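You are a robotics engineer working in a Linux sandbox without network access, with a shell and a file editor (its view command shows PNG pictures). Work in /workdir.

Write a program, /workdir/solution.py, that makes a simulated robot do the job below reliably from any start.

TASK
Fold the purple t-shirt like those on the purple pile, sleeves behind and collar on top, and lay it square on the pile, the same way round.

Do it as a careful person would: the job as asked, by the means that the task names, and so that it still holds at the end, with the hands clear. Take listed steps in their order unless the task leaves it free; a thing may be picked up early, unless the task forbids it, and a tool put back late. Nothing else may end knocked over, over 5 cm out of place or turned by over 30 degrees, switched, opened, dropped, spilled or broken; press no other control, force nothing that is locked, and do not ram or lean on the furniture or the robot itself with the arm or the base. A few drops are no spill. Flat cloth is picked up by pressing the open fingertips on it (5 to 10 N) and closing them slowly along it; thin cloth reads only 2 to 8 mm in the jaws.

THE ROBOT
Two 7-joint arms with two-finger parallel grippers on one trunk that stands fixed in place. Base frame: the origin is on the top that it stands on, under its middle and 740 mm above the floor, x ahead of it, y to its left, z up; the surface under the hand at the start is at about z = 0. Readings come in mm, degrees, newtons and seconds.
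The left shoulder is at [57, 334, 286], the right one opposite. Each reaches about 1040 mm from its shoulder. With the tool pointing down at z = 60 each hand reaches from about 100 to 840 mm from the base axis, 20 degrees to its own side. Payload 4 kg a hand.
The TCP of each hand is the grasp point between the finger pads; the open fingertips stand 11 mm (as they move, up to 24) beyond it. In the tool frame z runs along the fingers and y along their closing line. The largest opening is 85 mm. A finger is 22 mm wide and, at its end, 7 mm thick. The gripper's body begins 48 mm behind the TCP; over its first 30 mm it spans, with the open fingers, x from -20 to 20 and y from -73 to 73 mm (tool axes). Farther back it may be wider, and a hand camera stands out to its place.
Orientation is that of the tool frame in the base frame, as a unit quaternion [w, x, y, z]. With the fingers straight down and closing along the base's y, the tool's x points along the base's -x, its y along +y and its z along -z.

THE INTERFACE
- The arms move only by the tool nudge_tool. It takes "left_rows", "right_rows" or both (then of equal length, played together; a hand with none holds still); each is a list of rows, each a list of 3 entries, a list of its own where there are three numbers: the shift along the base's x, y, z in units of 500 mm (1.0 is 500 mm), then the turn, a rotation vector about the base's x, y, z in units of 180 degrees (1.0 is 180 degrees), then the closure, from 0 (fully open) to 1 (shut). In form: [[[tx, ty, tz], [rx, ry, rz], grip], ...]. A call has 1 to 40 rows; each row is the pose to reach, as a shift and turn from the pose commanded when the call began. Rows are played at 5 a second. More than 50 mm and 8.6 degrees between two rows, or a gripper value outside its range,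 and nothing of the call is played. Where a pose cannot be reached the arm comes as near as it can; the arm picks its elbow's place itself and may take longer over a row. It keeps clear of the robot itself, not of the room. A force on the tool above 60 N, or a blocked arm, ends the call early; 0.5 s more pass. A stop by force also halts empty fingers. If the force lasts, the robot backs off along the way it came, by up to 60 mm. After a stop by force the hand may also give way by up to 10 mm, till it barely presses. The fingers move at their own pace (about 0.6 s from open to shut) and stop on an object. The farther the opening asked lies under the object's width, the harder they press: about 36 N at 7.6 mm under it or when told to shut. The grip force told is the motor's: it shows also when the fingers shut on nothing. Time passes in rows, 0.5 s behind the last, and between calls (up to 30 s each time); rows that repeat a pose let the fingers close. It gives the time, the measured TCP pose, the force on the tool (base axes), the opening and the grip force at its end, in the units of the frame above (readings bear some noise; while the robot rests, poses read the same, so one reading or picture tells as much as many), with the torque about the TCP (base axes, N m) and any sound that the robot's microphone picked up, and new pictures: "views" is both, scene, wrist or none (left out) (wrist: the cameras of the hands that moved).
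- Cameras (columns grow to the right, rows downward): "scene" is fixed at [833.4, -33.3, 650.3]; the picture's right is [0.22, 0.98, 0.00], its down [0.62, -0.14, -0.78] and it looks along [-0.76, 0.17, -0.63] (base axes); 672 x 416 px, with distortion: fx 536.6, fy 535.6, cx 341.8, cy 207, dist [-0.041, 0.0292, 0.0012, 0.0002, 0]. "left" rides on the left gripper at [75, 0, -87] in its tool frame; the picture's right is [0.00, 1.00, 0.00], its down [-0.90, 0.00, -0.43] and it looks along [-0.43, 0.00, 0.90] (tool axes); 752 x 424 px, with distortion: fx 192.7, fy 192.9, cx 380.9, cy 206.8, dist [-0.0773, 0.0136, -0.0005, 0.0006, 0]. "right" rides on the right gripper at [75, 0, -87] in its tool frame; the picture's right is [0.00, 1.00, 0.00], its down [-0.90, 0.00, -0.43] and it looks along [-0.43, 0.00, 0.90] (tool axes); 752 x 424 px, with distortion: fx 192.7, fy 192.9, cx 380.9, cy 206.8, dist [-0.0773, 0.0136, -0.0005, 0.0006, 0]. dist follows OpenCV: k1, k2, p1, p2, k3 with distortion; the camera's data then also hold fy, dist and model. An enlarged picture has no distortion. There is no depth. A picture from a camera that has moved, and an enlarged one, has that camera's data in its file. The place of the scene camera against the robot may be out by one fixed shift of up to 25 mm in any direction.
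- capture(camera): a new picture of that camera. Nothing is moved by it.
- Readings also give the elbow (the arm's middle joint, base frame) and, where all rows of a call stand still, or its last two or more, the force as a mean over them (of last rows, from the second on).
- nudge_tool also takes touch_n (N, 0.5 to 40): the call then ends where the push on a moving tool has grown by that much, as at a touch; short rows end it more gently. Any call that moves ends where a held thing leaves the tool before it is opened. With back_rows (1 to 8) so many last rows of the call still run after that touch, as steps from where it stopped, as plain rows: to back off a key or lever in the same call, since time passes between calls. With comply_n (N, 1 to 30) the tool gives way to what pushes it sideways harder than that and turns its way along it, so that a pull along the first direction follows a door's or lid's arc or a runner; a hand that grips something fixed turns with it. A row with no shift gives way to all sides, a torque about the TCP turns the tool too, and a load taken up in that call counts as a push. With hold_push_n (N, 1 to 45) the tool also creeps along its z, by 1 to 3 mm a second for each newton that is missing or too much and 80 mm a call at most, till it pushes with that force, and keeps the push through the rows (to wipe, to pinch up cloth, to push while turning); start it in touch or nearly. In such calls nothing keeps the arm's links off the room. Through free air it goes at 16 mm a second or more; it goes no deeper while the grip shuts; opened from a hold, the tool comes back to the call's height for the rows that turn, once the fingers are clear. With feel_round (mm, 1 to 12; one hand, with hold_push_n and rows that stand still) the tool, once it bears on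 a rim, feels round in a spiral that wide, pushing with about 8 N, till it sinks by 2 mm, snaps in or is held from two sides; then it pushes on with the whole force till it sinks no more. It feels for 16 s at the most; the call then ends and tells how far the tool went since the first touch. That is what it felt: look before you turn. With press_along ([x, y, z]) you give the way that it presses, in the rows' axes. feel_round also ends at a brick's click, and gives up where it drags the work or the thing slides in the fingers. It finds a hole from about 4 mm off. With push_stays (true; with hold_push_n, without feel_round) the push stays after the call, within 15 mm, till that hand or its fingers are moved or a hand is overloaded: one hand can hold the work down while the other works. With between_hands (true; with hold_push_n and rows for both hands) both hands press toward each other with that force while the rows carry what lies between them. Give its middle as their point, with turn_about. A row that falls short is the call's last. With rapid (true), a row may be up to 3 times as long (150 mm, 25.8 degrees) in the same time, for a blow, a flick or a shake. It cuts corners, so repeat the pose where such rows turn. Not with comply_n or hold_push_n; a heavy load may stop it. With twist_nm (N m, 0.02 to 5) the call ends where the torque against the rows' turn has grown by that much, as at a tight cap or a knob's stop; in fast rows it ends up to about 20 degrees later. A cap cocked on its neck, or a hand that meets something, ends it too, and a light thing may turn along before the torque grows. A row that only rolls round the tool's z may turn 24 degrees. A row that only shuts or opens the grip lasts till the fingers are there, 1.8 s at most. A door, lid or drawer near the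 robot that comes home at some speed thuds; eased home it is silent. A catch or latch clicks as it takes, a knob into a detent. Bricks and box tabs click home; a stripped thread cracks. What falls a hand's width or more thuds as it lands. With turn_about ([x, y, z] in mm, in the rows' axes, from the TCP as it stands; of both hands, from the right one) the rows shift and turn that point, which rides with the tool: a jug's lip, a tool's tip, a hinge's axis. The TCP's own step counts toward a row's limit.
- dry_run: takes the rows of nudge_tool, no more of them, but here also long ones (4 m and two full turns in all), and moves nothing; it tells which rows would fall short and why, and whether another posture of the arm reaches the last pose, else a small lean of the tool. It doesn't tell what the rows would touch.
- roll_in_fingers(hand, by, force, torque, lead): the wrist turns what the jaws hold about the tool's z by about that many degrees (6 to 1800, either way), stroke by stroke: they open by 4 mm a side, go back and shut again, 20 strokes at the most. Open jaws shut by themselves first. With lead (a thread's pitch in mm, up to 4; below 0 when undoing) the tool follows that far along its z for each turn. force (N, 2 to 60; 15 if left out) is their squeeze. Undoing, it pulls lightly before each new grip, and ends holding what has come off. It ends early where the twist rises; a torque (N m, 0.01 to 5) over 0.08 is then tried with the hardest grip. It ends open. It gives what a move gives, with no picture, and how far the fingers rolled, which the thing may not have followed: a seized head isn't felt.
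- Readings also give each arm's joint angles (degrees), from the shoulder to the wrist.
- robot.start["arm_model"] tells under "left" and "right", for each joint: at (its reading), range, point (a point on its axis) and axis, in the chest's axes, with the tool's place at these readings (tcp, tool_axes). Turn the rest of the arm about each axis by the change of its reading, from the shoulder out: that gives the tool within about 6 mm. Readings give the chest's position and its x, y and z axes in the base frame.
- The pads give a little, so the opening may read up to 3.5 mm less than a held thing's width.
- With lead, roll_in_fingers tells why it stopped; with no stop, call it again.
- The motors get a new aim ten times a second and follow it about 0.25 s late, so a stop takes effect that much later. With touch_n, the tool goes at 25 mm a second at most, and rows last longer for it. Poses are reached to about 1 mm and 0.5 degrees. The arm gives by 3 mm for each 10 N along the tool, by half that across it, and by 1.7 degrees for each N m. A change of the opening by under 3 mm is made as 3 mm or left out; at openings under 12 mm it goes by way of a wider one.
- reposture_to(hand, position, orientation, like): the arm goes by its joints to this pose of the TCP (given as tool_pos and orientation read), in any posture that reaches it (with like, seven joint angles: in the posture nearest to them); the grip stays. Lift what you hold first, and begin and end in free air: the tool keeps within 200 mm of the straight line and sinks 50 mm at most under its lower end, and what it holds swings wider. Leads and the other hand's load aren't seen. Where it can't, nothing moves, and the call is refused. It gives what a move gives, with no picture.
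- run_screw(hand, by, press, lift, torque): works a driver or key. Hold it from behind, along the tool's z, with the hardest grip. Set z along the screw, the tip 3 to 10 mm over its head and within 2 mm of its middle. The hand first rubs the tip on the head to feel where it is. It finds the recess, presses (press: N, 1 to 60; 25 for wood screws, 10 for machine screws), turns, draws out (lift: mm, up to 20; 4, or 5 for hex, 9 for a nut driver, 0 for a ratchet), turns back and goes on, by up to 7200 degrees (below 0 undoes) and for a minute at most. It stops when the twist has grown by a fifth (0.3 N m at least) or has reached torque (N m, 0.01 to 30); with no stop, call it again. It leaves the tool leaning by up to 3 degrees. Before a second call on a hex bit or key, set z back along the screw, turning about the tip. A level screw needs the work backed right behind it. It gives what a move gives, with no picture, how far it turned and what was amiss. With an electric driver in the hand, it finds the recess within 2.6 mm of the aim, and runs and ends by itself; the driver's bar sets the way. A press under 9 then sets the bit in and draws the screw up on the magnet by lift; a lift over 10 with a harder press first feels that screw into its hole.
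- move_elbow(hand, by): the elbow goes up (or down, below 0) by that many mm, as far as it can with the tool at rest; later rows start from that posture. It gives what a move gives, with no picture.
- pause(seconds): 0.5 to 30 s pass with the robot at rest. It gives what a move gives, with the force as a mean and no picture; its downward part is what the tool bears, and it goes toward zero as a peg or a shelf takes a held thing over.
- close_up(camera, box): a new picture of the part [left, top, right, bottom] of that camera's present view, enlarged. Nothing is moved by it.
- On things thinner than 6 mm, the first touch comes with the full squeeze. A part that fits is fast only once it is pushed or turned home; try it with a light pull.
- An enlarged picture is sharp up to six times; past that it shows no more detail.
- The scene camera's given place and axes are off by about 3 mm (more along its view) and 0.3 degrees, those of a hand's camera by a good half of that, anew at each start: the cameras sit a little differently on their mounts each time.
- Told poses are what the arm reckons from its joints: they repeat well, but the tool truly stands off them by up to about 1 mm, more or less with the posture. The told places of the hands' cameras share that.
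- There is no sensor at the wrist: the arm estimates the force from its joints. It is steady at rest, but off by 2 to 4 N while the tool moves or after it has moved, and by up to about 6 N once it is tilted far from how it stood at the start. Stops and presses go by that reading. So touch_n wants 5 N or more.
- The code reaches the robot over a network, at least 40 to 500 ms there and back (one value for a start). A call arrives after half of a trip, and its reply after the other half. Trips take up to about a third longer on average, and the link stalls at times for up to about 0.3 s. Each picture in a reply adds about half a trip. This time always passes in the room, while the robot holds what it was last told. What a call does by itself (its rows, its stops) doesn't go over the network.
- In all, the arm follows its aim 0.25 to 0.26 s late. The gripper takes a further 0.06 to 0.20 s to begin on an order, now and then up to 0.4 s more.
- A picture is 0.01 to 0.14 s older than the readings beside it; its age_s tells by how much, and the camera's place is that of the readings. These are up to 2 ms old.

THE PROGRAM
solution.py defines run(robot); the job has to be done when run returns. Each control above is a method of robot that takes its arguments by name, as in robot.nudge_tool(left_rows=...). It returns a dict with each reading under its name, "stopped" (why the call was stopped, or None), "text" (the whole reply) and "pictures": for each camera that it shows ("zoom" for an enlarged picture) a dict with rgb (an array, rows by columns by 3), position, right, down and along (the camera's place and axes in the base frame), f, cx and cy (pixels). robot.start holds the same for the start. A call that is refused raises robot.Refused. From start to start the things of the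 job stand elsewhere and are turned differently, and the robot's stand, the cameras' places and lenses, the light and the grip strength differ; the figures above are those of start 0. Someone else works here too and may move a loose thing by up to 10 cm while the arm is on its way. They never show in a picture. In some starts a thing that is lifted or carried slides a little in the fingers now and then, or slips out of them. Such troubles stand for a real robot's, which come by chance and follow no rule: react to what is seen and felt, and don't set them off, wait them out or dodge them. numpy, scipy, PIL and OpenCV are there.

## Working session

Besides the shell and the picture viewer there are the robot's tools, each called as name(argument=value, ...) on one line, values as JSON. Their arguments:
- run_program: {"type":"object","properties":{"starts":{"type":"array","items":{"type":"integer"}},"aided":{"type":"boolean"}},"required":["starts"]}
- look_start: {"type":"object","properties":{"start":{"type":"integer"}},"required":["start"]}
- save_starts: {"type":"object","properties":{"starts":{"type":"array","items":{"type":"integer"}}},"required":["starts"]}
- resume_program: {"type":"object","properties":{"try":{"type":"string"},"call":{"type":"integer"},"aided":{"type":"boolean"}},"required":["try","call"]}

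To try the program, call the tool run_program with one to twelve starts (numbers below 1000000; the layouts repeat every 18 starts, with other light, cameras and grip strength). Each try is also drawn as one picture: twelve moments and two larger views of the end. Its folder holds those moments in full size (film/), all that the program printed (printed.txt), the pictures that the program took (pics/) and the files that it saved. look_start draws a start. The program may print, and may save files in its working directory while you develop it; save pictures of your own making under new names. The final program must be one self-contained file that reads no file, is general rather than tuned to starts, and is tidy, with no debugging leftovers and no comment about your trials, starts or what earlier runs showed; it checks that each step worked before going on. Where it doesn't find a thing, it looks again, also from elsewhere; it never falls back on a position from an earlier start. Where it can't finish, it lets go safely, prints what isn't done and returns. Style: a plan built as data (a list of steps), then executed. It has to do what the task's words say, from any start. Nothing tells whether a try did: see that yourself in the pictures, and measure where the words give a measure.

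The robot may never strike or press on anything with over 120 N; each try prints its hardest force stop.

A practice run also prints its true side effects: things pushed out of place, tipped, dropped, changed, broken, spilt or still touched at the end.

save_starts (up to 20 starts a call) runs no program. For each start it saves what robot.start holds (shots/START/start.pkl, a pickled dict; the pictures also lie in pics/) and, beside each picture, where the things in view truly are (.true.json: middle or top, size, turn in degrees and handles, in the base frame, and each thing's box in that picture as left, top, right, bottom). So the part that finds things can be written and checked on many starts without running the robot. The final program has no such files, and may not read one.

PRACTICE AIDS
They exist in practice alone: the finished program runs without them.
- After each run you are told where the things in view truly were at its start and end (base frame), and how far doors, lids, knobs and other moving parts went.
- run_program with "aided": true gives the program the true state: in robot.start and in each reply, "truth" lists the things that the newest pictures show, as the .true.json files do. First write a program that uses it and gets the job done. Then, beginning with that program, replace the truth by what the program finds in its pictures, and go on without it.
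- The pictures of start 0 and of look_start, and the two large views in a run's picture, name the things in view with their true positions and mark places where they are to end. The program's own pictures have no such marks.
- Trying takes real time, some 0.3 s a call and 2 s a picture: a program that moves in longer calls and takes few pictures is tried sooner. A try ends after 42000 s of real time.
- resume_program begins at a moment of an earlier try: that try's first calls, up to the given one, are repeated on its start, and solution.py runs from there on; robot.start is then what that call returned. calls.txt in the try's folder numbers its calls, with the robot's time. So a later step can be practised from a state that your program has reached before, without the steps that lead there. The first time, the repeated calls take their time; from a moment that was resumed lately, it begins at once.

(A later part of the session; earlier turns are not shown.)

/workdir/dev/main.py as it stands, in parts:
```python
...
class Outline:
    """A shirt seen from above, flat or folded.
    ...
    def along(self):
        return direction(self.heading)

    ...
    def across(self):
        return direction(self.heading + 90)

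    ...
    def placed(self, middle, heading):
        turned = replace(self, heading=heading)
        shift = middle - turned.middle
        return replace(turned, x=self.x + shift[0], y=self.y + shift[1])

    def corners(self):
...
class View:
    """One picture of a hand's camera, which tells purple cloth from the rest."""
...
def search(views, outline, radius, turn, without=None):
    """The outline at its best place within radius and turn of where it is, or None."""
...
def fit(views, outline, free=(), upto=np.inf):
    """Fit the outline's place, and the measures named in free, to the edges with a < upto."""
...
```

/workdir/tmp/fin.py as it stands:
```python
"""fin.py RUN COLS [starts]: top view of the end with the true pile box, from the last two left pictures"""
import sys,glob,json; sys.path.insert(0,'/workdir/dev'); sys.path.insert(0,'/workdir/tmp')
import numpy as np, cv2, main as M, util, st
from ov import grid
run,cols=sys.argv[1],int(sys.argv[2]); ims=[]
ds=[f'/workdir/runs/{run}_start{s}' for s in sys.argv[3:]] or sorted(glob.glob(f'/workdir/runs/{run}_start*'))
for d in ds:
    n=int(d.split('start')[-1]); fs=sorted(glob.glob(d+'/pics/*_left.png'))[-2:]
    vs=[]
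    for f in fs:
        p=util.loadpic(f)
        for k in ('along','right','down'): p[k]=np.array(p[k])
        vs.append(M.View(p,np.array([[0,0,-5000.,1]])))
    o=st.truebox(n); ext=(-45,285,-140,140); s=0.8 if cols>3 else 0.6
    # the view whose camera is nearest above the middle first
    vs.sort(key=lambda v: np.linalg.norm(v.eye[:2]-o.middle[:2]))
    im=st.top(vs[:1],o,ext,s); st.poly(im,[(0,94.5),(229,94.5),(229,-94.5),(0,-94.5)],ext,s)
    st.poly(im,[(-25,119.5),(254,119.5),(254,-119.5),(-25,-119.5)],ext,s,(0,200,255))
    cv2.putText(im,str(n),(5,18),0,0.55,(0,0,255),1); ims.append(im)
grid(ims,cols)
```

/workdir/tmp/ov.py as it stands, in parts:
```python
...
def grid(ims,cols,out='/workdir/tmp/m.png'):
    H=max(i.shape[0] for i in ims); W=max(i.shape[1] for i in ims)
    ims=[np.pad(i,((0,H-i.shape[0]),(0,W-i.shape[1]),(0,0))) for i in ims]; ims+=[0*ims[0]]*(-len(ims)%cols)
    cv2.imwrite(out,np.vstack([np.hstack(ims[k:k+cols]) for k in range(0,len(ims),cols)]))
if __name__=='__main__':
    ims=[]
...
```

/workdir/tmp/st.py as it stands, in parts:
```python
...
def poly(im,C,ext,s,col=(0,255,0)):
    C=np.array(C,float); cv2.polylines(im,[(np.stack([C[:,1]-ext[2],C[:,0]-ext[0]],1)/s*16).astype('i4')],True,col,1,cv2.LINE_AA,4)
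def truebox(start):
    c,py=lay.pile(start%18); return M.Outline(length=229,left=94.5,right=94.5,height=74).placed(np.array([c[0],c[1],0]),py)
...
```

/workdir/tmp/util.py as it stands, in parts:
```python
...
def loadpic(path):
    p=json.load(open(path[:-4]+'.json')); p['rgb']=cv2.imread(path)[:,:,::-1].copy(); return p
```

View /workdir/tmp/m.png

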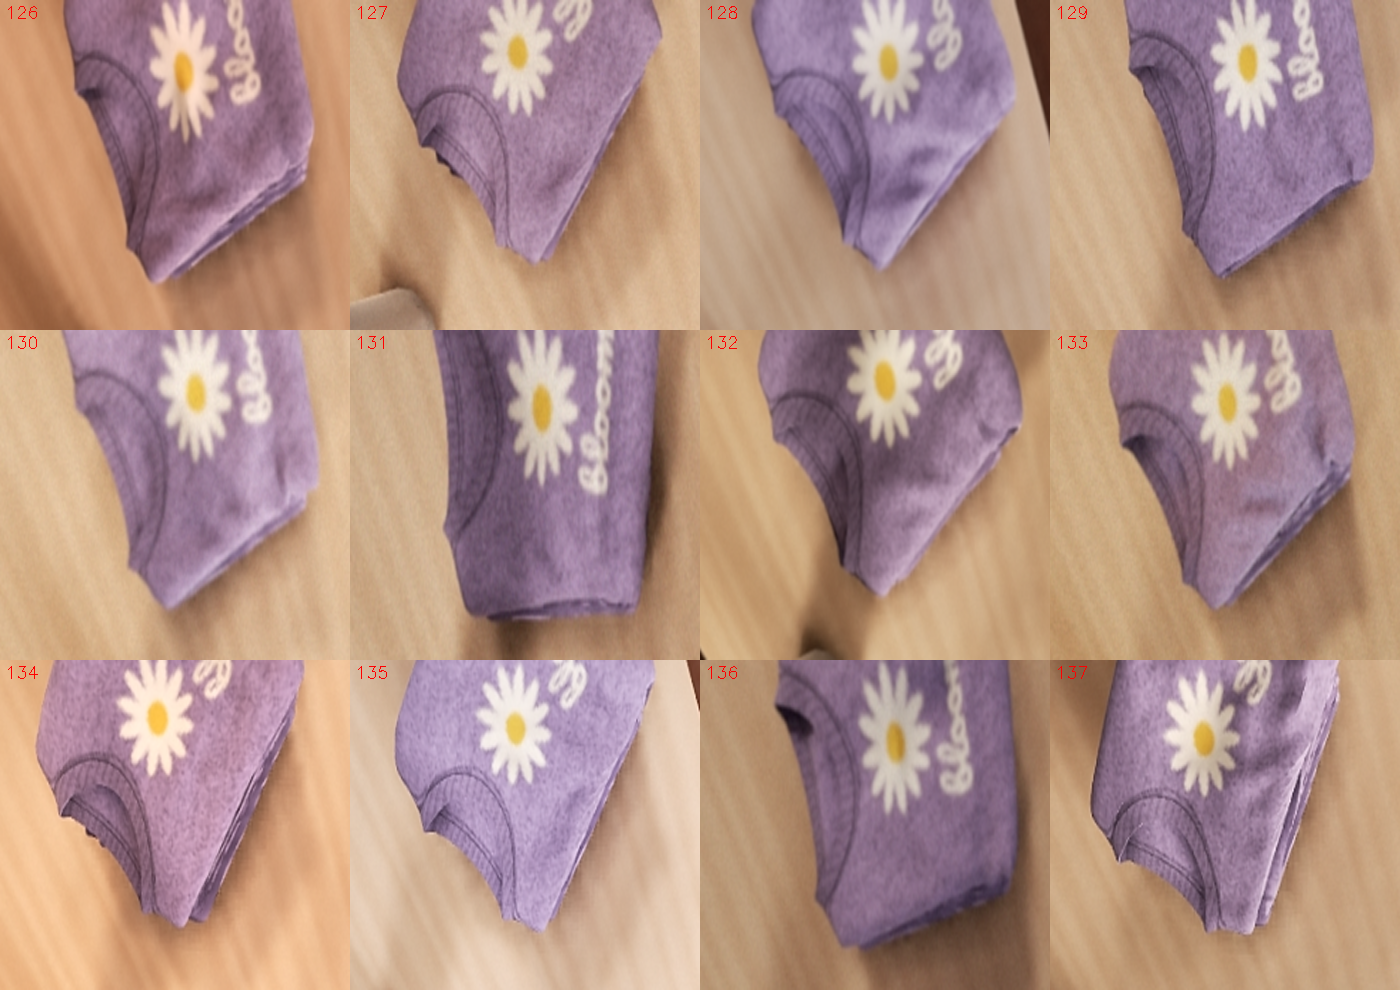

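run_program(starts=[138,139,140,141,142,143,1232,20457,300008,412391,555556,987653])

```text
start 138: the program ran to its end; ended at 254 s after 120 calls; force stops 0; side effects: none; picture: runs/015_start138/film.png
truly, at the start (base frame, mm): purple t-shirt middle [354.0, -15.0, 2.0], its own corners (two of the hem, then the upper outer ends) [[575.0, 165.0, 2.0], [595.0, -168.0, 2.0], [254.0, -274.0, 3.0], [224.0, 230.0, 3.0]], the middle of its top edge [151.0, -27.0, 2.0], 100% lying open; folded purple t-shirt middle [273.0, 484.0, 52.0], turned 105.0 degrees; folded purple t-shirt middle [268.0, 476.0, 31.0], turned 106.0 degrees; folded purple t-shirt middle [272.0, 482.0, 10.0], turned 104.0 degrees
truly, at the end (base frame, mm): purple t-shirt middle [287.0, 492.0, 75.0], its own corners (two of the hem, then the upper outer ends) [[204.0, 421.0, 68.0], [183.0, 498.0, 69.0], [282.0, 424.0, 71.0], [241.0, 523.0, 87.0]], the middle of its top edge [172.0, 460.0, 64.0], 26% lying open; folded purple t-shirt middle [273.0, 484.0, 52.0], turned 105.0 degrees; folded purple t-shirt middle [268.0, 476.0, 31.0], turned 106.0 degrees; folded purple t-shirt middle [272.0, 482.0, 10.0], turned 104.0 degrees
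The shirt lies folded on the pile.

start 139: the program ran to its end; ended at 243 s after 120 calls; force stops 0; side effects: none; picture: runs/015_start139/film.png
truly, at the start (base frame, mm): purple t-shirt middle [284.0, -33.0, 2.0], its own corners (two of the hem, then the upper outer ends) [[469.0, 184.0, 2.0], [549.0, -140.0, 2.0], [233.0, -306.0, 3.0], [112.0, 184.0, 3.0]], the middle of its top edge [87.0, -82.0, 2.0], 100% lying open; folded purple t-shirt middle [325.0, 389.0, 52.0], turned 117.0 degrees; folded purple t-shirt middle [323.0, 386.0, 31.0], turned 118.0 degrees; folded purple t-shirt middle [325.0, 395.0, 10.0], turned 116.0 degrees
truly, at the end (base frame, mm): purple t-shirt middle [334.0, 393.0, 73.0], its own corners (two of the hem, then the upper outer ends) [[264.0, 310.0, 69.0], [227.0, 380.0, 69.0], [316.0, 335.0, 72.0], [285.0, 410.0, 76.0]], the middle of its top edge [234.0, 337.0, 64.0], 28% lying open; folded purple t-shirt middle [325.0, 389.0, 52.0], turned 117.0 degrees; folded purple t-shirt middle [323.0, 386.0, 31.0], turned 118.0 degrees; folded purple t-shirt middle [325.0, 395.0, 10.0], turned 116.0 degrees
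The shirt lies folded on the pile.

start 140: the program ran to its end; ended at 267 s after 120 calls; force stops 0; side effects: none; picture: runs/015_start140/film.png
truly, at the start (base frame, mm): purple t-shirt middle [294.0, -35.0, 2.0], its own corners (two of the hem, then the upper outer ends) [[569.0, 42.0, 2.0], [455.0, -271.0, 2.0], [100.0, -232.0, 3.0], [273.0, 242.0, 3.0]], the middle of its top edge [104.0, 35.0, 2.0], 100% lying open; folded purple t-shirt middle [269.0, 475.0, 52.0], turned 110.0 degrees; folded purple t-shirt middle [265.0, 470.0, 31.0], turned 111.0 degrees; folded purple t-shirt middle [268.0, 476.0, 10.0], turned 108.0 degrees
truly, at the end (base frame, mm): purple t-shirt middle [280.0, 477.0, 75.0], its own corners (two of the hem, then the upper outer ends) [[201.0, 394.0, 69.0], [179.0, 463.0, 70.0], [283.0, 421.0, 71.0], [233.0, 511.0, 76.0]], the middle of its top edge [174.0, 435.0, 64.0], 27% lying open; folded purple t-shirt middle [269.0, 475.0, 52.0], turned 110.0 degrees; folded purple t-shirt middle [265.0, 470.0, 31.0], turned 111.0 degrees; folded purple t-shirt middle [268.0, 476.0, 10.0], turned 108.0 degrees
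The shirt lies folded on the pile.

start 141: the program ran to its end; ended at 250 s after 120 calls; force stops 0; side effects: none; picture: runs/015_start141/film.png
truly, at the start (base frame, mm): purple t-shirt middle [303.0, 41.0, 2.0], its own corners (two of the hem, then the upper outer ends) [[539.0, 201.0, 2.0], [529.0, -132.0, 2.0], [181.0, -208.0, 3.0], [196.0, 297.0, 3.0]], the middle of its top edge [100.0, 47.0, 2.0], 100% lying open; folded purple t-shirt middle [435.0, 459.0, 52.0], turned 83.0 degrees; folded purple t-shirt middle [429.0, 460.0, 31.0], turned 84.0 degrees; folded purple t-shirt middle [436.0, 467.0, 10.0], turned 81.0 degrees
truly, at the end (base frame, mm): purple t-shirt middle [439.0, 459.0, 75.0], its own corners (two of the hem, then the upper outer ends) [[339.0, 434.0, 71.0], [348.0, 506.0, 70.0], [393.0, 414.0, 72.0], [391.0, 493.0, 81.0]], the middle of its top edge [325.0, 469.0, 64.0], 28% lying open; folded purple t-shirt middle [435.0, 459.0, 52.0], turned 83.0 degrees; folded purple t-shirt middle [429.0, 460.0, 31.0], turned 84.0 degrees
The shirt lies folded on the pile.

start 142: the program ran to its end; ended at 277 s after 120 calls; force stops 0; side effects: none; picture: runs/015_start142/film.png
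truly, at the start (base frame, mm): purple t-shirt middle [317.0, 29.0, 2.0], its own corners (two of the hem, then the upper outer ends) [[527.0, 222.0, 2.0], [566.0, -109.0, 2.0], [232.0, -235.0, 3.0], [173.0, 267.0, 3.0]], the middle of its top edge [116.0, 6.0, 2.0], 100% lying open; folded purple t-shirt middle [389.0, 459.0, 52.0], turned 99.0 degrees; folded purple t-shirt middle [383.0, 448.0, 31.0], turned 100.0 degrees; folded purple t-shirt middle [387.0, 455.0, 10.0], turned 97.0 degrees
truly, at the end (base frame, mm): purple t-shirt middle [406.0, 464.0, 76.0], its own corners (two of the hem, then the upper outer ends) [[314.0, 402.0, 68.0], [301.0, 492.0, 72.0], [367.0, 417.0, 72.0], [368.0, 502.0, 85.0]], the middle of its top edge [292.0, 450.0, 64.0], 27% lying open; folded purple t-shirt middle [389.0, 459.0, 52.0], turned 99.0 degrees; folded purple t-shirt middle [383.0, 448.0, 31.0], turned 100.0 degrees; folded purple t-shirt middle [387.0, 455.0, 10.0], turned 97.0 degrees
The shirt lies folded on the pile.

start 143: the program ran to its end; ended at 249 s after 120 calls; force stops 0; side effects: none; picture: runs/015_start143/film.png
truly, at the start (base frame, mm): purple t-shirt middle [288.0, -73.0, 2.0], its own corners (two of the hem, then the upper outer ends) [[490.0, 128.0, 2.0], [543.0, -200.0, 2.0], [215.0, -340.0, 3.0], [135.0, 158.0, 3.0]], the middle of its top edge [88.0, -105.0, 2.0], 100% lying open; folded purple t-shirt middle [327.0, 382.0, 52.0], turned 118.0 degrees; folded purple t-shirt middle [326.0, 380.0, 31.0], turned 119.0 degrees; folded purple t-shirt middle [327.0, 388.0, 10.0], turned 117.0 degrees
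truly, at the end (base frame, mm): purple t-shirt middle [336.0, 384.0, 76.0], its own corners (two of the hem, then the upper outer ends) [[267.0, 303.0, 75.0], [238.0, 369.0, 78.0], [316.0, 331.0, 77.0], [284.0, 386.0, 82.0]], the middle of its top edge [238.0, 329.0, 67.0], 28% lying open; folded purple t-shirt middle [327.0, 382.0, 52.0], turned 118.0 degrees; folded purple t-shirt middle [326.0, 380.0, 31.0], turned 119.0 degrees; folded purple t-shirt middle [327.0, 388.0, 10.0], turned 117.0 degrees
The shirt lies folded on the pile.

start 1232: the program ran to its end; ended at 255 s after 119 calls; force stops 0; side effects: none; picture: runs/015_start1232/film.png
truly, at the start (base frame, mm): purple t-shirt middle [306.0, 45.0, 2.0], its own corners (two of the hem, then the upper outer ends) [[500.0, 254.0, 2.0], [566.0, -73.0, 2.0], [243.0, -225.0, 3.0], [144.0, 269.0, 3.0]], the middle of its top edge [107.0, 5.0, 2.0], 100% lying open; folded purple t-shirt middle [358.0, 525.0, 52.0], turned 111.0 degrees; folded purple t-shirt middle [355.0, 520.0, 31.0], turned 112.0 degrees; folded purple t-shirt middle [357.0, 526.0, 10.0], turned 109.0 degrees
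truly, at the end (base frame, mm): purple t-shirt middle [374.0, 529.0, 75.0], its own corners (two of the hem, then the upper outer ends) [[299.0, 459.0, 75.0], [260.0, 523.0, 67.0], [358.0, 468.0, 74.0], [325.0, 559.0, 79.0]], the middle of its top edge [268.0, 490.0, 65.0], 28% lying open; folded purple t-shirt middle [355.0, 520.0, 31.0], turned 112.0 degrees
The shirt lies folded on the pile.

start 20457: the program ran to its end; ended at 246 s after 120 calls; force stops 0; side effects: none; picture: runs/015_start20457/film.png
truly, at the start (base frame, mm): purple t-shirt middle [288.0, 33.0, 2.0], its own corners (two of the hem, then the upper outer ends) [[555.0, 133.0, 2.0], [468.0, -189.0, 2.0], [111.0, -181.0, 3.0], [243.0, 306.0, 3.0]], the middle of its top edge [92.0, 86.0, 2.0], 100% lying open; folded purple t-shirt middle [412.0, 443.0, 52.0], turned 110.0 degrees; folded purple t-shirt middle [409.0, 439.0, 31.0], turned 111.0 degrees; folded purple t-shirt middle [411.0, 444.0, 10.0], turned 109.0 degrees
truly, at the end (base frame, mm): purple t-shirt middle [431.0, 451.0, 76.0], its own corners (two of the hem, then the upper outer ends) [[366.0, 372.0, 68.0], [321.0, 439.0, 67.0], [411.0, 391.0, 75.0], [385.0, 477.0, 78.0]], the middle of its top edge [329.0, 401.0, 64.0], 27% lying open; folded purple t-shirt middle [412.0, 443.0, 52.0], turned 110.0 degrees; folded purple t-shirt middle [409.0, 439.0, 31.0], turned 111.0 degrees; folded purple t-shirt middle [411.0, 444.0, 10.0], turned 109.0 degrees
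The shirt lies folded on the pile.

start 300008: the program ran to its end; ended at 238 s after 119 calls; force stops 0; side effects: none; picture: runs/015_start300008/film.png
truly, at the start (base frame, mm): purple t-shirt middle [331.0, 44.0, 2.0], its own corners (two of the hem, then the upper outer ends) [[581.0, 181.0, 2.0], [541.0, -149.0, 2.0], [186.0, -193.0, 3.0], [248.0, 308.0, 3.0]], the middle of its top edge [130.0, 68.0, 2.0], 100% lying open; folded purple t-shirt middle [442.0, 449.0, 52.0], turned 93.0 degrees; folded purple t-shirt middle [435.0, 441.0, 31.0], turned 94.0 degrees; folded purple t-shirt middle [440.0, 449.0, 10.0], turned 91.0 degrees
truly, at the end (base frame, mm): purple t-shirt middle [454.0, 447.0, 74.0], its own corners (two of the hem, then the upper outer ends) [[356.0, 381.0, 67.0], [346.0, 480.0, 67.0], [416.0, 411.0, 70.0], [411.0, 483.0, 78.0]], the middle of its top edge [344.0, 436.0, 65.0], 29% lying open
The shirt lies folded on the pile.

start 412391: the program ran to its end; ended at 257 s after 121 calls; force stops 0; side effects: none; picture: runs/015_start412391/film.png
truly, at the start (base frame, mm): purple t-shirt middle [355.0, 71.0, 2.0], its own corners (two of the hem, then the upper outer ends) [[592.0, 229.0, 2.0], [580.0, -103.0, 2.0], [232.0, -176.0, 3.0], [250.0, 328.0, 3.0]], the middle of its top edge [152.0, 79.0, 2.0], 100% lying open; folded purple t-shirt middle [387.0, 498.0, 52.0], turned 120.0 degrees; folded purple t-shirt middle [386.0, 495.0, 31.0], turned 121.0 degrees; folded purple t-shirt middle [387.0, 503.0, 10.0], turned 119.0 degrees
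truly, at the end (base frame, mm): purple t-shirt middle [394.0, 500.0, 75.0], its own corners (two of the hem, then the upper outer ends) [[333.0, 415.0, 71.0], [292.0, 478.0, 68.0], [370.0, 443.0, 74.0], [346.0, 517.0, 79.0]], the middle of its top edge [300.0, 440.0, 64.0], 28% lying open; folded purple t-shirt middle [387.0, 498.0, 52.0], turned 120.0 degrees; folded purple t-shirt middle [386.0, 495.0, 31.0], turned 121.0 degrees; folded purple t-shirt middle [387.0, 503.0, 10.0], turned 119.0 degrees
lay the packet on the pile: the shirt does not look like those on the pile. Not done: lay the packet on the pile; square it with the pile

start 555556: the program ran to its end; ended at 311 s after 120 calls; force stops 0; side effects: none; picture: runs/015_start555556/film.png
truly, at the start (base frame, mm): purple t-shirt middle [338.0, -5.0, 2.0], its own corners (two of the hem, then the upper outer ends) [[548.0, 188.0, 2.0], [587.0, -143.0, 2.0], [253.0, -269.0, 3.0], [194.0, 233.0, 3.0]], the middle of its top edge [137.0, -28.0, 2.0], 100% lying open; folded purple t-shirt middle [298.0, 510.0, 52.0], turned 79.0 degrees; folded purple t-shirt middle [292.0, 514.0, 31.0], turned 80.0 degrees; folded purple t-shirt middle [299.0, 518.0, 10.0], turned 78.0 degrees
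truly, at the end (base frame, mm): purple t-shirt middle [321.0, 503.0, 76.0], its own corners (two of the hem, then the upper outer ends) [[200.0, 476.0, 73.0], [204.0, 566.0, 70.0], [297.0, 446.0, 76.0], [302.0, 540.0, 88.0]], the middle of its top edge [220.0, 518.0, 70.0], 26% lying open; folded purple t-shirt middle [298.0, 510.0, 52.0], turned 79.0 degrees; folded purple t-shirt middle [292.0, 514.0, 31.0], turned 80.0 degrees; folded purple t-shirt middle [299.0, 518.0, 10.0], turned 78.0 degrees
The shirt lies folded on the pile.

start 987653: the program ran to its end; ended at 258 s after 119 calls; force stops 0; side effects: none; picture: runs/015_start987653/film.png
truly, at the start (base frame, mm): purple t-shirt middle [355.0, 71.0, 2.0], its own corners (two of the hem, then the upper outer ends) [[592.0, 229.0, 2.0], [580.0, -103.0, 2.0], [232.0, -176.0, 3.0], [250.0, 328.0, 3.0]], the middle of its top edge [152.0, 79.0, 2.0], 100% lying open; folded purple t-shirt middle [387.0, 498.0, 52.0], turned 120.0 degrees; folded purple t-shirt middle [386.0, 495.0, 31.0], turned 121.0 degrees; folded purple t-shirt middle [387.0, 503.0, 10.0], turned 119.0 degrees
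truly, at the end (base frame, mm): purple t-shirt middle [399.0, 504.0, 76.0], its own corners (two of the hem, then the upper outer ends) [[332.0, 413.0, 71.0], [295.0, 485.0, 78.0], [396.0, 443.0, 72.0], [343.0, 522.0, 84.0]], the middle of its top edge [301.0, 448.0, 68.0], 27% lying open; folded purple t-shirt middle [387.0, 498.0, 52.0], turned 120.0 degrees; folded purple t-shirt middle [386.0, 495.0, 31.0], turned 121.0 degrees; folded purple t-shirt middle [387.0, 503.0, 10.0], turned 119.0 degrees
The shirt lies folded on the pile.
```

```bash
cd /workdir && sed -n 330,562p solution.py
```

```text
    """A row of nudge_tool that leads from one pose to the other."""
    (origin, rotation), (tcp, turned) = tool_pose(start), tool_pose(pose)
    return [((tcp - origin) / 500).tolist(), ((turned * rotation.inv()).as_rotvec() / np.pi).tolist(),
            float(np.clip(1 - pose[6] / OPEN, 0, 1))]


def changed(pose, shift=(0, 0, 0), opening=None):
    return np.array([*(pose[:3] + shift), *pose[3:6], pose[6] if opening is None else opening])


def risen(pose, height):
    return changed(pose, UP * max(height - pose[2], 0))


@dataclass(frozen=True)
class Pinch:
    """A hold on the cloth's edge: one finger stands inside of it, the other outside."""

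    edge: np.ndarray  # (a, b)
    outward: np.ndarray  # (a, b)
    inside: float
    outside: float
    roll: float  # the hand's yaw against the shirt's heading
    tilt: float  # inward, so that the outer finger reaches the table
    lean: float = 0.0  # toward +b

    @property
    def held(self):
        return self.edge - self.inside * self.outward


class Arms:
    """Plays poses on the robot and keeps track of what was commanded."""

    def __init__(self, robot):
        self.robot = robot
        self.reply = robot.start
        self.pose = {hand: self.measured(hand) for hand in HANDS}

    def opening(self, hand):
        return self.reply[hand + "_opening"]

    def measured(self, hand):
        rotation = tool_rotation(self.reply, hand)
        yaw, tilt, pitch = rotation.as_euler("ZXY", degrees=True)
        tip = self.reply[hand + "_tool_pos"] + rotation.apply((0, 0, FINGERTIP))
        wound = SIDE[hand] * (180 - inward_bearing(hand, tip) - self.reply[hand + "_joint angles"][6])
        opening = self.opening(hand) if self.opening(hand) > 14 else 0.0
        return np.array([*tip, wound + wrapped(yaw - wound), tilt, wrapped(180 - pitch), opening])

    def progress(self, ways):
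        """The place in the ways that the hands are nearest to."""
        return sum(np.abs(np.array(way) - self.pose[hand])[:, :6].sum(1) for hand, way in ways.items()).argmin()

    def play(self, ways, **options):
        """Take each hand through its list of poses, as far as one call goes. Return what is left."""
        poses = [np.array([self.pose[hand] for hand in ways])]
        for goal in np.stack(list(ways.values()), axis=1):
            step = goal - poses[-1]
            count = max(np.linalg.norm(step[:, :3], axis=1).max() / 45, np.abs(step[:, 3:6]).sum(1).max() / 8.3)
            poses += list(np.linspace(poses[-1], goal, int(count) + 2)[1:])
        ways = dict(zip(ways, np.stack(poses[1:], axis=1)))
        rows = {hand + "_rows": [row(self.pose[hand], pose) for pose in way[:40]] for hand, way in ways.items()}
        self.reply = self.robot.nudge_tool(**rows, **options)
        stopped, done, missed = self.reply["stopped"], min(len(poses) - 1, 40), 0.0
        for hand, way in ways.items():
            now, goal = self.measured(hand), way[done - 1]
            error = np.linalg.norm(now[:3] - goal[:3])
            self.pose[hand] = changed(now, opening=goal[6]) if stopped or options or error > 2.5 else goal
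            missed = max(missed, error)
        if stopped:
            if "left the tool" not in stopped:
                raise Amiss(f"a move was stopped ({stopped})")
            done = self.progress(ways)
        elif missed > 25:
            raise Amiss("a hand fell short of its aim")
        return {hand: way[done:] for hand, way in ways.items() if done < len(way)}

    def move(self, ways, **options):
        """Go all the way, also if cloth parts from the fingers."""
        while ways:
            ways = self.play(ways, **options)

    def carry(self, ways, start=0):
        """Follow the ways from start on, with cloth in the jaws. If that fails, go back to where they begin."""
        rest = {hand: way[start:] for hand, way in ways.items()}
        try:
            while rest:
                rest = self.play(rest)
                if min(self.opening(hand) for hand in ways) < HOLDING:
                    raise Amiss("the cloth slipped from a hand")
        except Amiss:
            self.move({hand: way[self.progress(ways)::-1] for hand, way in ways.items()})
            raise

    def reposture(self, hand, pose):
        tcp, rotation = tool_pose(pose)
        try:
            self.reply = self.robot.reposture_to(hand=hand, position=tcp.tolist(), like=elbow_up(hand, pose),
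                                                 orientation=np.roll(rotation.as_quat(), 1).tolist())
        except self.robot.Refused:
            self.move({hand: [pose]})
        self.pose[hand] = changed(self.measured(hand), opening=self.pose[hand][6])

    def travel(self, goals):
        """Go to the goals through free air. Each arm first takes a plain posture on its own side."""
        def aside(hand, pose):
            mirror = np.array([1, SIDE[hand], 1])
            return aim(hand, mirror * np.clip(mirror * pose[:3], (360, 190, 190), (500, np.inf, 280)),
                       pose[3], goals[hand][6])

        self.move({hand: [risen(self.pose[hand], 70), aside(hand, self.pose[hand])] for hand in goals})
        for hand, goal in goals.items():
            self.reposture(hand, aside(hand, goal))
        self.move({hand: [risen(goal, 95), goal] for hand, goal in goals.items()})

    def views(self, hands=HANDS, hiding=()):
        balls = np.vstack([robot_balls(self.reply), *hiding])
        return [View(self.robot.capture(camera=hand)["pictures"][hand], balls) for hand in hands]

    def look(self, spots, height, roll):
        """Views from above the spots, one for each hand named. The hands roll like mirror images."""
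        self.travel({hand: aim(hand, spot * (1, 1, 0) + 50 * direction(yaw) + height * UP, yaw, OPEN)
                     for hand, spot in spots.items() for yaw in [SIDE[hand] * roll]})
        return self.views(spots)

    def slide(self, place, yaw, shift, turn=0.0):
        """Press the open left hand on the place below it, and shift and turn the cloth there."""
        self.move({"left": [aim("left", place + z * UP, yaw, OPEN) for z in (70, 0)]})
        self.move({"left": [self.pose["left"]] * 5}, hold_push_n=8)
        for _ in range(2):
            self.move({"left": [self.pose["left"] + np.array([*shift[:2], 0, turn, 0, 0, 0]) / 2] * 2}, hold_push_n=8)
        self.move({"left": [changed(self.pose["left"], 80 * UP)]})

    def let_go(self):
        """Open the jaws where they are, and rise clear of the cloth."""
        self.pose = {hand: changed(self.measured(hand), opening=max(self.opening(hand), 36)) for hand in HANDS}
        with suppress(Amiss, self.robot.Refused):
            self.move({hand: [pose] * 3 + [risen(pose, min(pose[2] + 70, 160))] for hand, pose in self.pose.items()})


# ----------------------------------------------------------------- the job


class Job:
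    """The steps of the job and their checks. A check looks afresh and tells whether its step is done."""

    def __init__(self, robot):
        self.arms = Arms(robot)
        self.shirt = None
        self.pile = None
        self.pile_front = None
        self.views = []

    # Finding things.

    def locate(self, shapes, looks, radius, turn, free=()):
        """Take one look after the other till one of the shapes shows well. Return the best of them."""
        for look in looks:
            self.views = look()
            best, found = 0.55, None
            for shape in shapes:
                shape = search(self.views, shape, radius, turn, without=self.pile)
                if shape is not None:
                    shape = fit(self.views, shape, [name for name in free if getattr(shape, name) is not None])
                    seen, fitting = agreement(self.views, shape)
                    if seen > 0.5 and fitting > best:
                        best, found = fitting, shape
            if found is not None:
                return found
        raise Amiss("the shirt is not to be seen in the shape expected")

    def looks_with_both(self, middle):
        def look(shift):
            x = np.clip(middle[0] + shift + 20, 300, 480)
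            return lambda: self.arms.look({hand: np.array([x, SIDE[hand] * 140.0, 0]) for hand in HANDS}, 400, 180)

        return [look(shift) for shift in (0, 90, -90)]

    def looks_with_left(self, middle, height, roll):
        def look(shift, rise):
            return lambda: self.arms.look({"left": middle + (shift, 0, 0)}, height + rise, roll)

        return [look(0, 0), look(-70, 80), look(70, 80)]

    def find_shirt(self):
        ahead = np.array([330.0, 0, 0])
        self.shirt = self.locate([Outline().placed(ahead, 0)], self.looks_with_both(ahead), 260, 60, ["length"])

    def find_pile(self):
        guess = Outline(length=SHIRT_LENGTH / 2, left=90, right=90, height=40).placed(self.shirt.middle, 0)
        for look in [lambda: self.views] + self.looks_with_left(self.shirt.middle + (0, 400, 0), 340, 120):
            self.pile = search(look(), guess, 680, 85, without=self.shirt)
            if self.pile is not None:
                return
        raise Amiss("no pile is to be seen")

    def view_pile(self, roll):
        """The pile's outline at the height that its top has now, seen from beside it and from above."""
        beside = self.arms.look({"left": self.pile.middle - (0, 150, 0)}, 300, roll)
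        self.views = self.arms.look({"left": self.pile.middle}, 300, roll)
        height = top_height(beside + self.views, self.pile)
        if height is None:
            raise Amiss("the pile's top can't be made out")
        return replace(self.pile, height=height)

    def measure_pile(self):
        top = self.view_pile(120)
        pile = search(self.views, top.placed(top.middle, 0), 130, 85)
        if pile is None or agreement(self.views, fit(self.views, pile, MEASURES))[1] < 0.7:
            raise Amiss("the pile's outline is unclear")
        self.pile, reverse = (fit(self.views, pile.placed(pile.middle, pile.heading + turn), MEASURES)
                              for turn in (0, 180))
        if mean_gap(self.views, reverse) < mean_gap(self.views, self.pile):
            raise Amiss("the pile's collar does not face the robot")
        self.pile_front = front(self.views[0], self.pile)

    # Taking hold.

    def expect_unmoved(self, views, points):
        """The views must show these (a, b) points of the shirt where they were."""
        now = fit(views, self.shirt)
        moved = max(np.linalg.norm(now.at(*point) - self.shirt.at(*point)) for point in points)
        if moved > 15 or agreement(views, now)[1] < 0.5:
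            raise Amiss("the shirt has moved")

    def pinch(self, pinches, push, thickness):
        """Press the open fingertips on the cloth's edge and close them along it."""
        arms, shirt = self.arms, self.shirt

        def outward(pinch):
            return pinch.outward[0] * shirt.along + pinch.outward[1] * shirt.across
```

```bash
cd /workdir && python3 tmp/meas.py 015 && cp tmp/m.png tmp/m2.png && python3 tmp/fin.py 015 4; cat runs/015_start412391/calls.txt | tail -32 | cut -c1-200; ls runs/015_start412391/pics | grep png
```

```text
1232 beyond the pile box: left -6..-2 right -12..+4 fold +2..+4 collar tips -10 | size 223 x 191 | skew +2.9
138 beyond the pile box: left -14..-2 right -18..-2 fold -6..+2 collar tips -6 | size 225 x 185 | skew +4.2
139 beyond the pile box: left -8..-0 right -4..+4 fold -6..-4 collar tips +0 | size 226 x 193 | skew +0.0
140 beyond the pile box: left -10..-6 right -16..+0 fold -6..-4 collar tips -2 | size 223 x 183 | skew +3.9
141 beyond the pile box: left -6..-2 right -16..+2 fold -16..-12 collar tips +4 | size 221 x 189 | skew +2.4
142 beyond the pile box: left -4..+8 right -10..-0 fold +4..+8 collar tips -14 | size 223 x 196 | skew -1.2
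143 beyond the pile box: left -8..-2 right -6..+8 fold -8..-4 collar tips -2 | size 222 x 194 | skew +1.9
20457 beyond the pile box: left -12..+2 right -16..+8 fold -2..+14 collar tips -6 | size 237 x 198 | skew +6.2
300008 beyond the pile box: left -0..+4 right -6..+10 fold -4..+2 collar tips -4 | size 227 x 204 | skew +2.3
412391 beyond the pile box: left -10..+0 right -4..+6 fold -12..-8 collar tips +2 | size 222 x 195 | skew -0.0
555556 beyond the pile box: left -8..-4 right -16..+2 fold -2..+8 collar tips -10 | size 226 x 187 | skew +2.6
987653 beyond the pile box: left -8..-6 right -14..+2 fold -6..+0 collar tips -8 | size 222 x 186 | skew +2.6
90 193.3 s capture
91 194.4 s nudge_tool
92 196.7 s reposture_to
93 197.8 s nudge_tool
94 197.9 s capture
95 200.4 s nudge_tool
96 211.7 s reposture_to
97 214.1 s reposture_to
98 215.9 s nudge_tool
99 216.1 s capture
100 216.3 s capture
101 217.5 s nudge_tool
102 219.8 s nudge_tool
103 222.8 s nudge_tool
104 228.0 s nudge_tool
105 228.2 s capture
106 228.4 s capture
107 232.1 s nudge_tool
108 233.5 s nudge_tool
109 236.2 s nudge_tool
110 240.9 s nudge_tool
111 242.4 s reposture_to
112 244.2 s nudge_tool
113 246.1 s nudge_tool
114 248.4 s reposture_to
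115 249.4 s nudge_tool
116 249.6 s capture
117 250.8 s nudge_tool
118 253.0 s reposture_to
119 254.1 s nudge_tool
120 254.2 s capture
121 256.9 s nudge_tool
000_left.png
000_right.png
000_scene.png
007_left.png
008_right.png
013_left.png
018_left.png
025_left.png
026_right.png
039_left.png
040_right.png
046_right.png
047_left.png
060_left.png
061_right.png
068_left.png
069_right.png
076_left.png
077_right.png
091_left.png
096_left.png
108_left.png
112_left.png
117_left.png
123_left.png
124_right.png
130_left.png
131_right.png
142_left.png
147_left.png
```

View /workdir/tmp/m.png

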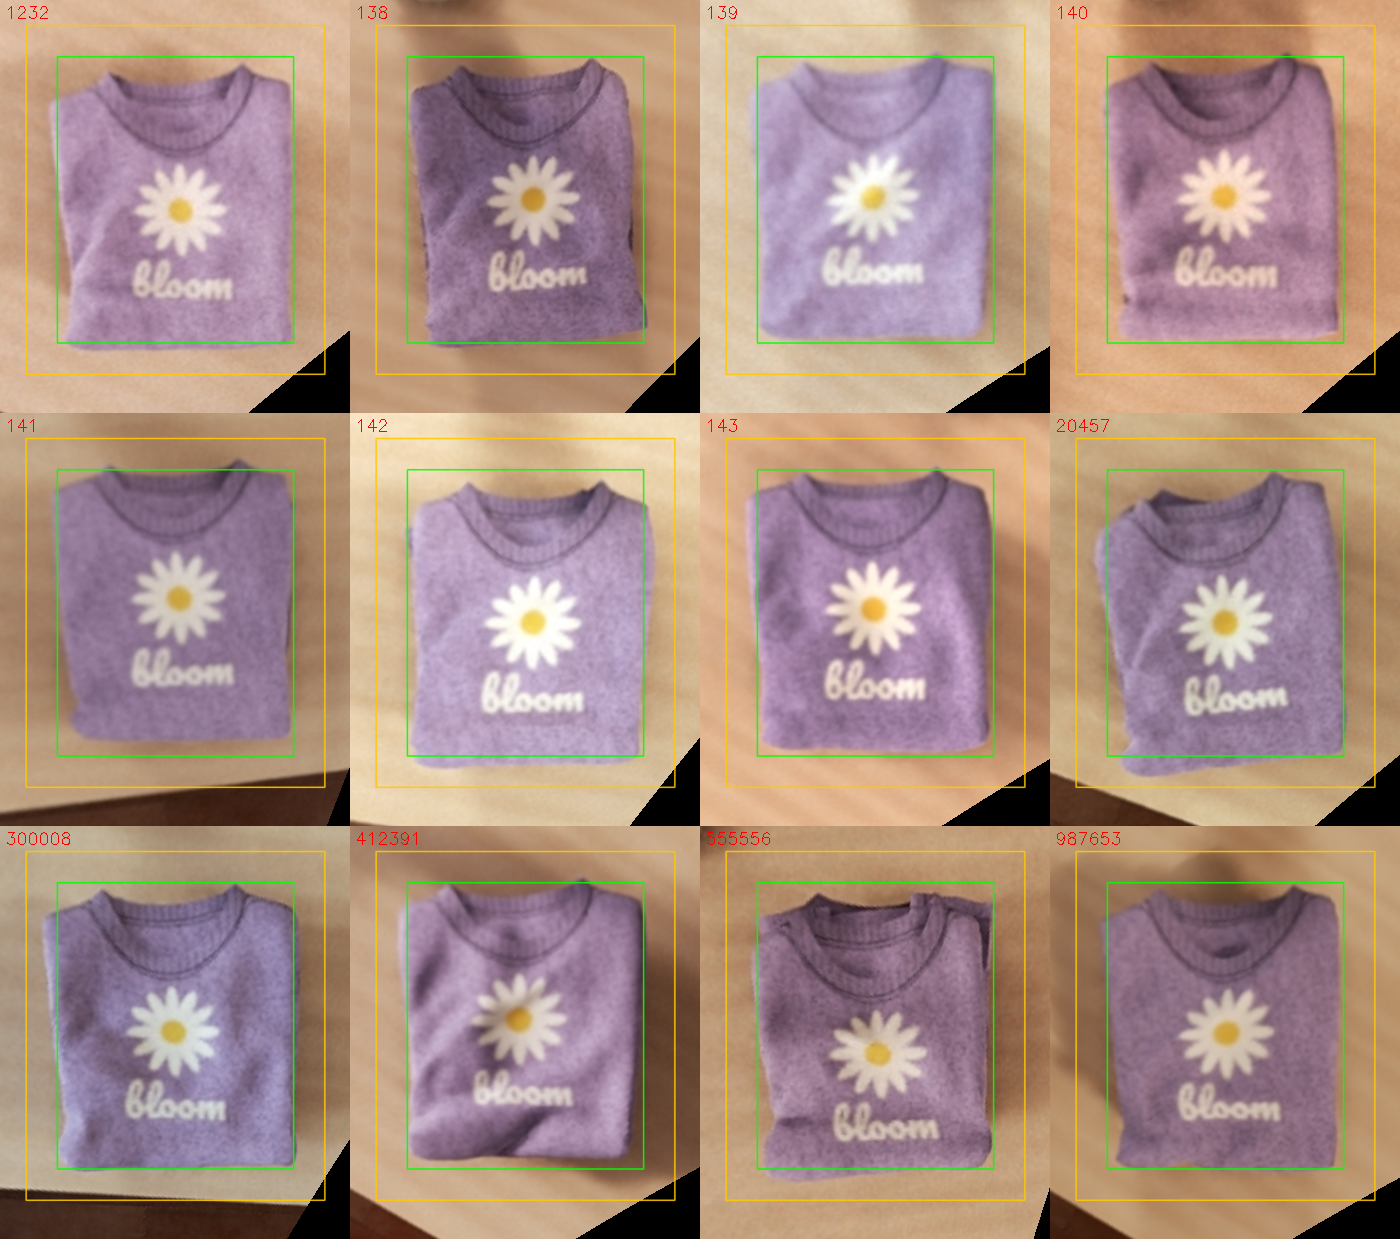

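```bash
cd /workdir && cat > tmp/tr.py <<'EOF'
import sys; sys.path.insert(0,'/workdir/dev'); sys.path.insert(0,'/workdir/tmp')
import numpy as np, st
D={126:([352,442],[[244,408],[260,491]],[238,460]),127:([366,392],[[284,330],[251,407]],[256,369]),128:([459,450],[[355,397],[350,483]],[349,441]),
129:([391,488],[[282,459],[289,547]],[282,512]),130:([313,508],[[198,482],[214,567]],[203,525]),131:([321,452],[[212,472],[257,550]],[230,516]),
132:([310,450],[[218,392],[195,490]],[198,448]),133:([385,477],[[286,439],[282,515]],[271,480]),134:([368,533],[[291,465],[255,545]],[258,503]),
135:([422,447],[[347,369],[312,459]],[316,408]),136:([434,450],[[328,460],[361,510]],[324,488]),137:([393,505],[[341,411],[286,487]],[290,454]),
138:([287,492],[[204,421],[183,498]],[172,460]),139:([334,393],[[264,310],[227,380]],[234,337]),140:([280,477],[[201,394],[179,463]],[174,435]),
141:([439,459],[[339,434],[348,506]],[325,469]),142:([406,464],[[314,402],[301,492]],[292,450]),143:([336,384],[[267,303],[238,369]],[238,329]),
1232:([374,529],[[299,459],[260,523]],[268,490]),20457:([431,451],[[366,372],[321,439]],[329,401]),300008:([454,447],[[356,381],[346,480]],[344,436]),
412391:([394,500],[[333,415],[292,478]],[300,440]),555556:([321,503],[[200,476],[204,566]],[220,518]),987653:([399,504],[[332,413],[295,485]],[301,448])}
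for n,(m,h,k) in D.items():
    o=st.truebox(n); f=lambda p: (round((np.array(p)-[o.x,o.y])@o.along[:2]),round((np.array(p)-[o.x,o.y])@o.across[:2]))
    print(n,n%18,'middle',f(m),'hem',f(h[0]),f(h[1]),'neck',f(k))
EOF
python3 tmp/tr.py
python3 - <<'EOF'
import cv2,glob,numpy as np
rows=[]
for s in (555556,412391,20457):
    fs=sorted(glob.glob(f'/workdir/runs/015_start{s}/pics/*_left.png'))[-2:]
    rows.append(np.hstack([cv2.resize(cv2.imread(f)[0:300,200:560],None,fx=1.8,fy=1.8,interpolation=cv2.INTER_CUBIC) for f in fs]))
cv2.imwrite('/workdir/tmp/m.png',np.vstack(rows))
EOF
```

```text
126 0 middle (120, 1) hem (21, -53) (21, 32) neck (5, -3)
127 1 middle (131, -2) hem (35, -39) (24, 45) neck (19, 7)
128 2 middle (132, 0) hem (25, -47) (24, 39) neck (21, -3)
129 3 middle (133, 1) hem (32, -50) (21, 37) neck (21, 2)
130 4 middle (130, 1) hem (22, -47) (21, 40) neck (18, -3)
131 5 middle (122, 4) hem (19, -39) (15, 51) neck (11, 8)
132 6 middle (134, -5) hem (42, -63) (20, 35) neck (22, -7)
133 7 middle (122, 0) hem (26, -43) (18, 33) neck (8, -3)
134 8 middle (127, 4) hem (30, -32) (26, 56) neck (13, 15)
135 9 middle (125, 0) hem (28, -47) (26, 49) neck (12, 0)
136 10 middle (126, 4) hem (24, -27) (36, 32) neck (10, -2)
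137 11 middle (123, 3) hem (31, -52) (22, 41) neck (8, 10)
138 12 middle (130, 4) hem (32, -43) (31, 37) neck (11, 3)
139 13 middle (124, -1) hem (24, -43) (23, 36) neck (10, -5)
140 14 middle (126, -2) hem (23, -53) (26, 20) neck (12, -5)
141 15 middle (118, 0) hem (22, -37) (22, 36) neck (4, -3)
142 16 middle (132, 2) hem (32, -45) (33, 46) neck (17, 6)
143 17 middle (123, -2) hem (24, -42) (30, 30) neck (11, -5)
1232 8 middle (131, -2) hem (36, -40) (22, 33) neck (18, 0)
20457 9 middle (135, 1) hem (47, -51) (28, 27) neck (22, -11)
300008 2 middle (126, -3) hem (25, -63) (20, 36) neck (16, -8)
412391 11 middle (122, -2) hem (26, -45) (22, 30) neck (10, -7)
555556 4 middle (138, -2) hem (25, -52) (12, 37) neck (36, -7)
987653 11 middle (128, -1) hem (24, -46) (28, 35) neck (15, 0)
```

View /workdir/tmp/m.png

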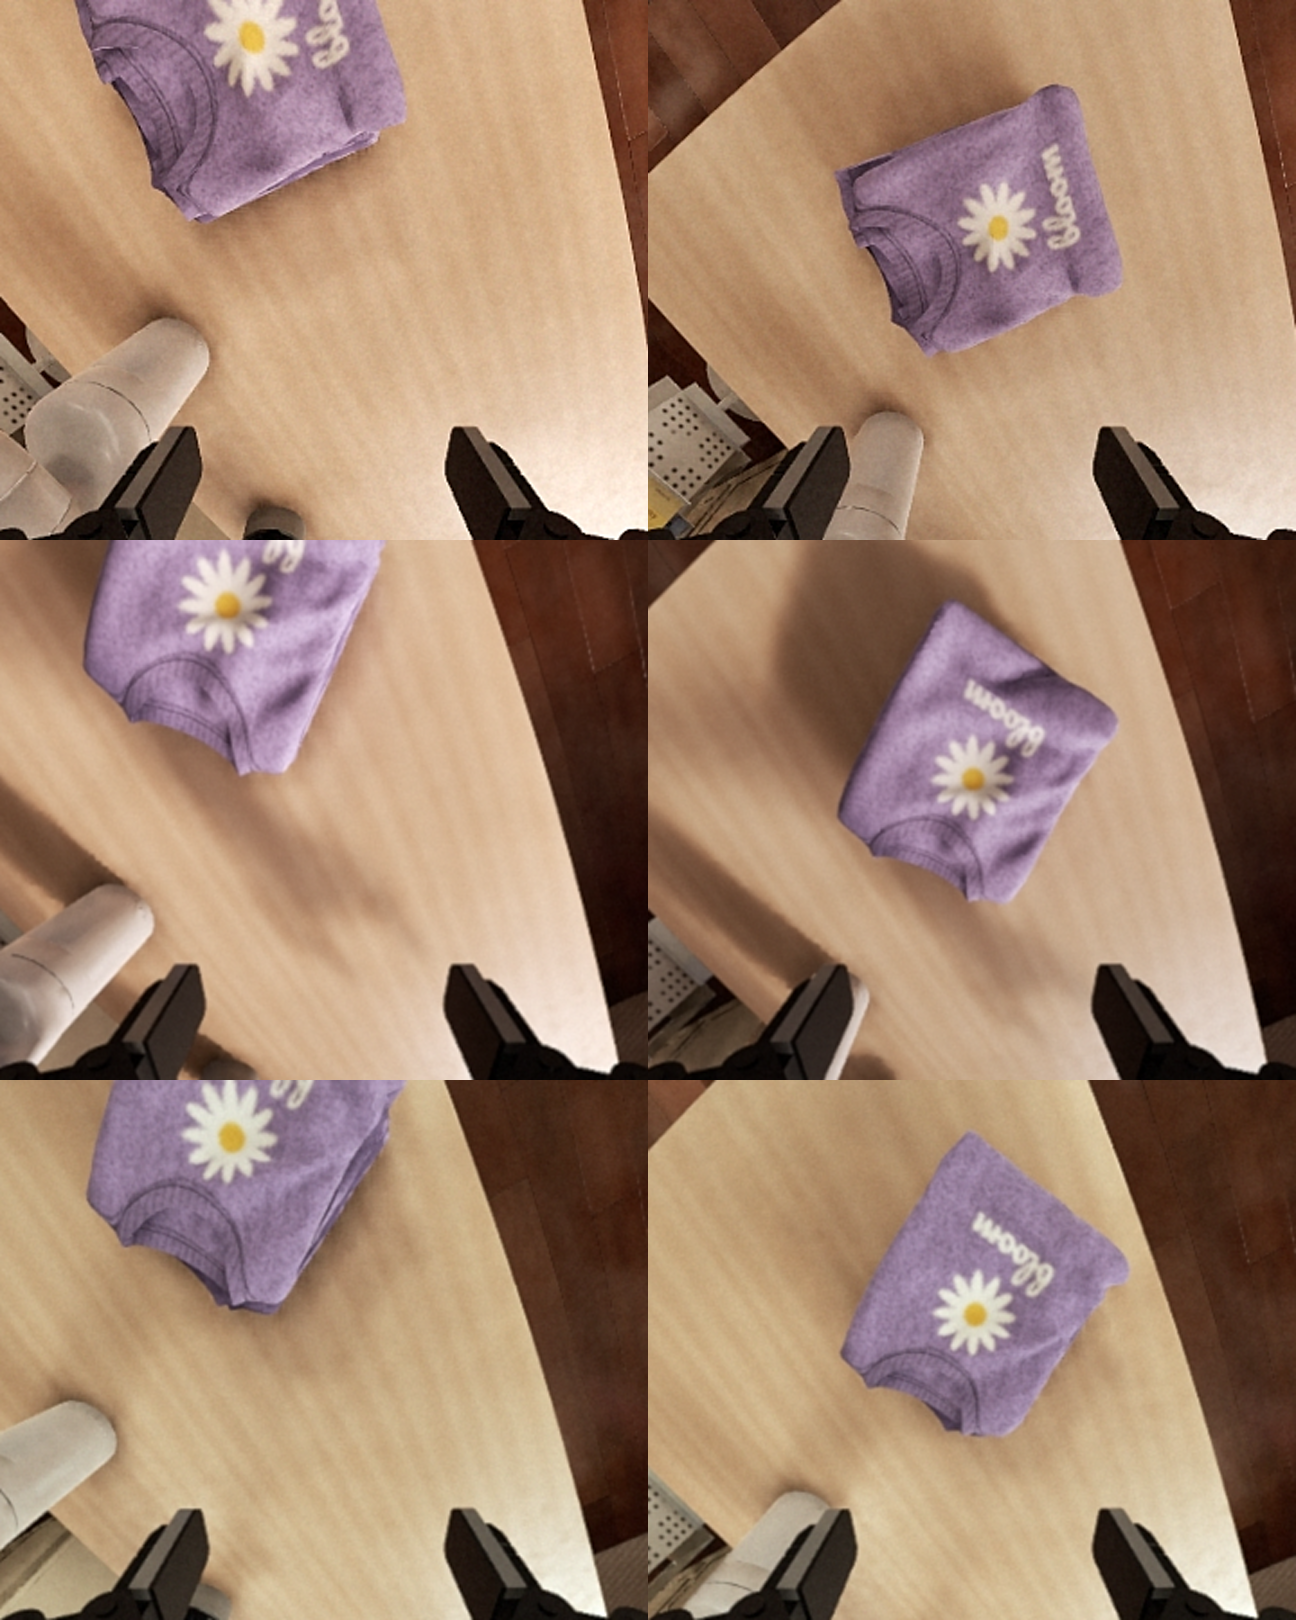

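```bash
cd /workdir && ls runs/015_start555556/pics | grep png | tr '\n' ' '; cat > tmp/pk.py <<'EOF'
"""pk.py RUN starts: packet after the half fold, after the turn, at the pinch, hanging"""
import sys,glob; sys.path.insert(0,'/workdir/dev'); sys.path.insert(0,'/workdir/tmp')
import numpy as np, cv2, main as M, util, st
from ov import grid
def view(f):
    p=util.loadpic(f)
    for k in ('along','right','down'): p[k]=np.array(p[k])
    return M.View(p,np.array([[0,0,-5000.,1]]))
if __name__=='__main__':
  run=sys.argv[1]; ims=[]
  for s in sys.argv[2:]:
    fs=sorted(glob.glob(f'/workdir/runs/{run}_start{s}/pics/*_left.png'))
    for f,head in ((fs[-9],0),(fs[-7],180)):
        v=[view(f)]; o=M.Outline(length=225,left=95,right=95,height=10).placed(np.array([440.,0,0]),head)
        o=M.search(v,o,160,40); o=M.fit(v,o,M.MEASURES); ext=(-45,265,-140,140); im=st.top(v,o,ext,0.8); st.poly(im,o.corners(),ext,0.8)
        cv2.putText(im,f'{s} {o.length:.0f}x{o.width:.0f}',(5,18),0,0.55,(0,0,255),1); ims.append(im)
  grid(ims,4)
EOF
python3 tmp/pk.py 015 555556 20457 412391 138 139 141
```

```text
000_left.png 000_right.png 000_scene.png 007_left.png 008_right.png 014_left.png 019_left.png 027_left.png 028_right.png 042_left.png 043_right.png 050_right.png 051_left.png 065_left.png 066_right.png 073_left.png 074_right.png 081_left.png 082_right.png 096_left.png 102_left.png 114_left.png 119_left.png 123_left.png 130_left.png 131_right.png 137_left.png 138_right.png 149_left.png 154_left.png 
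```

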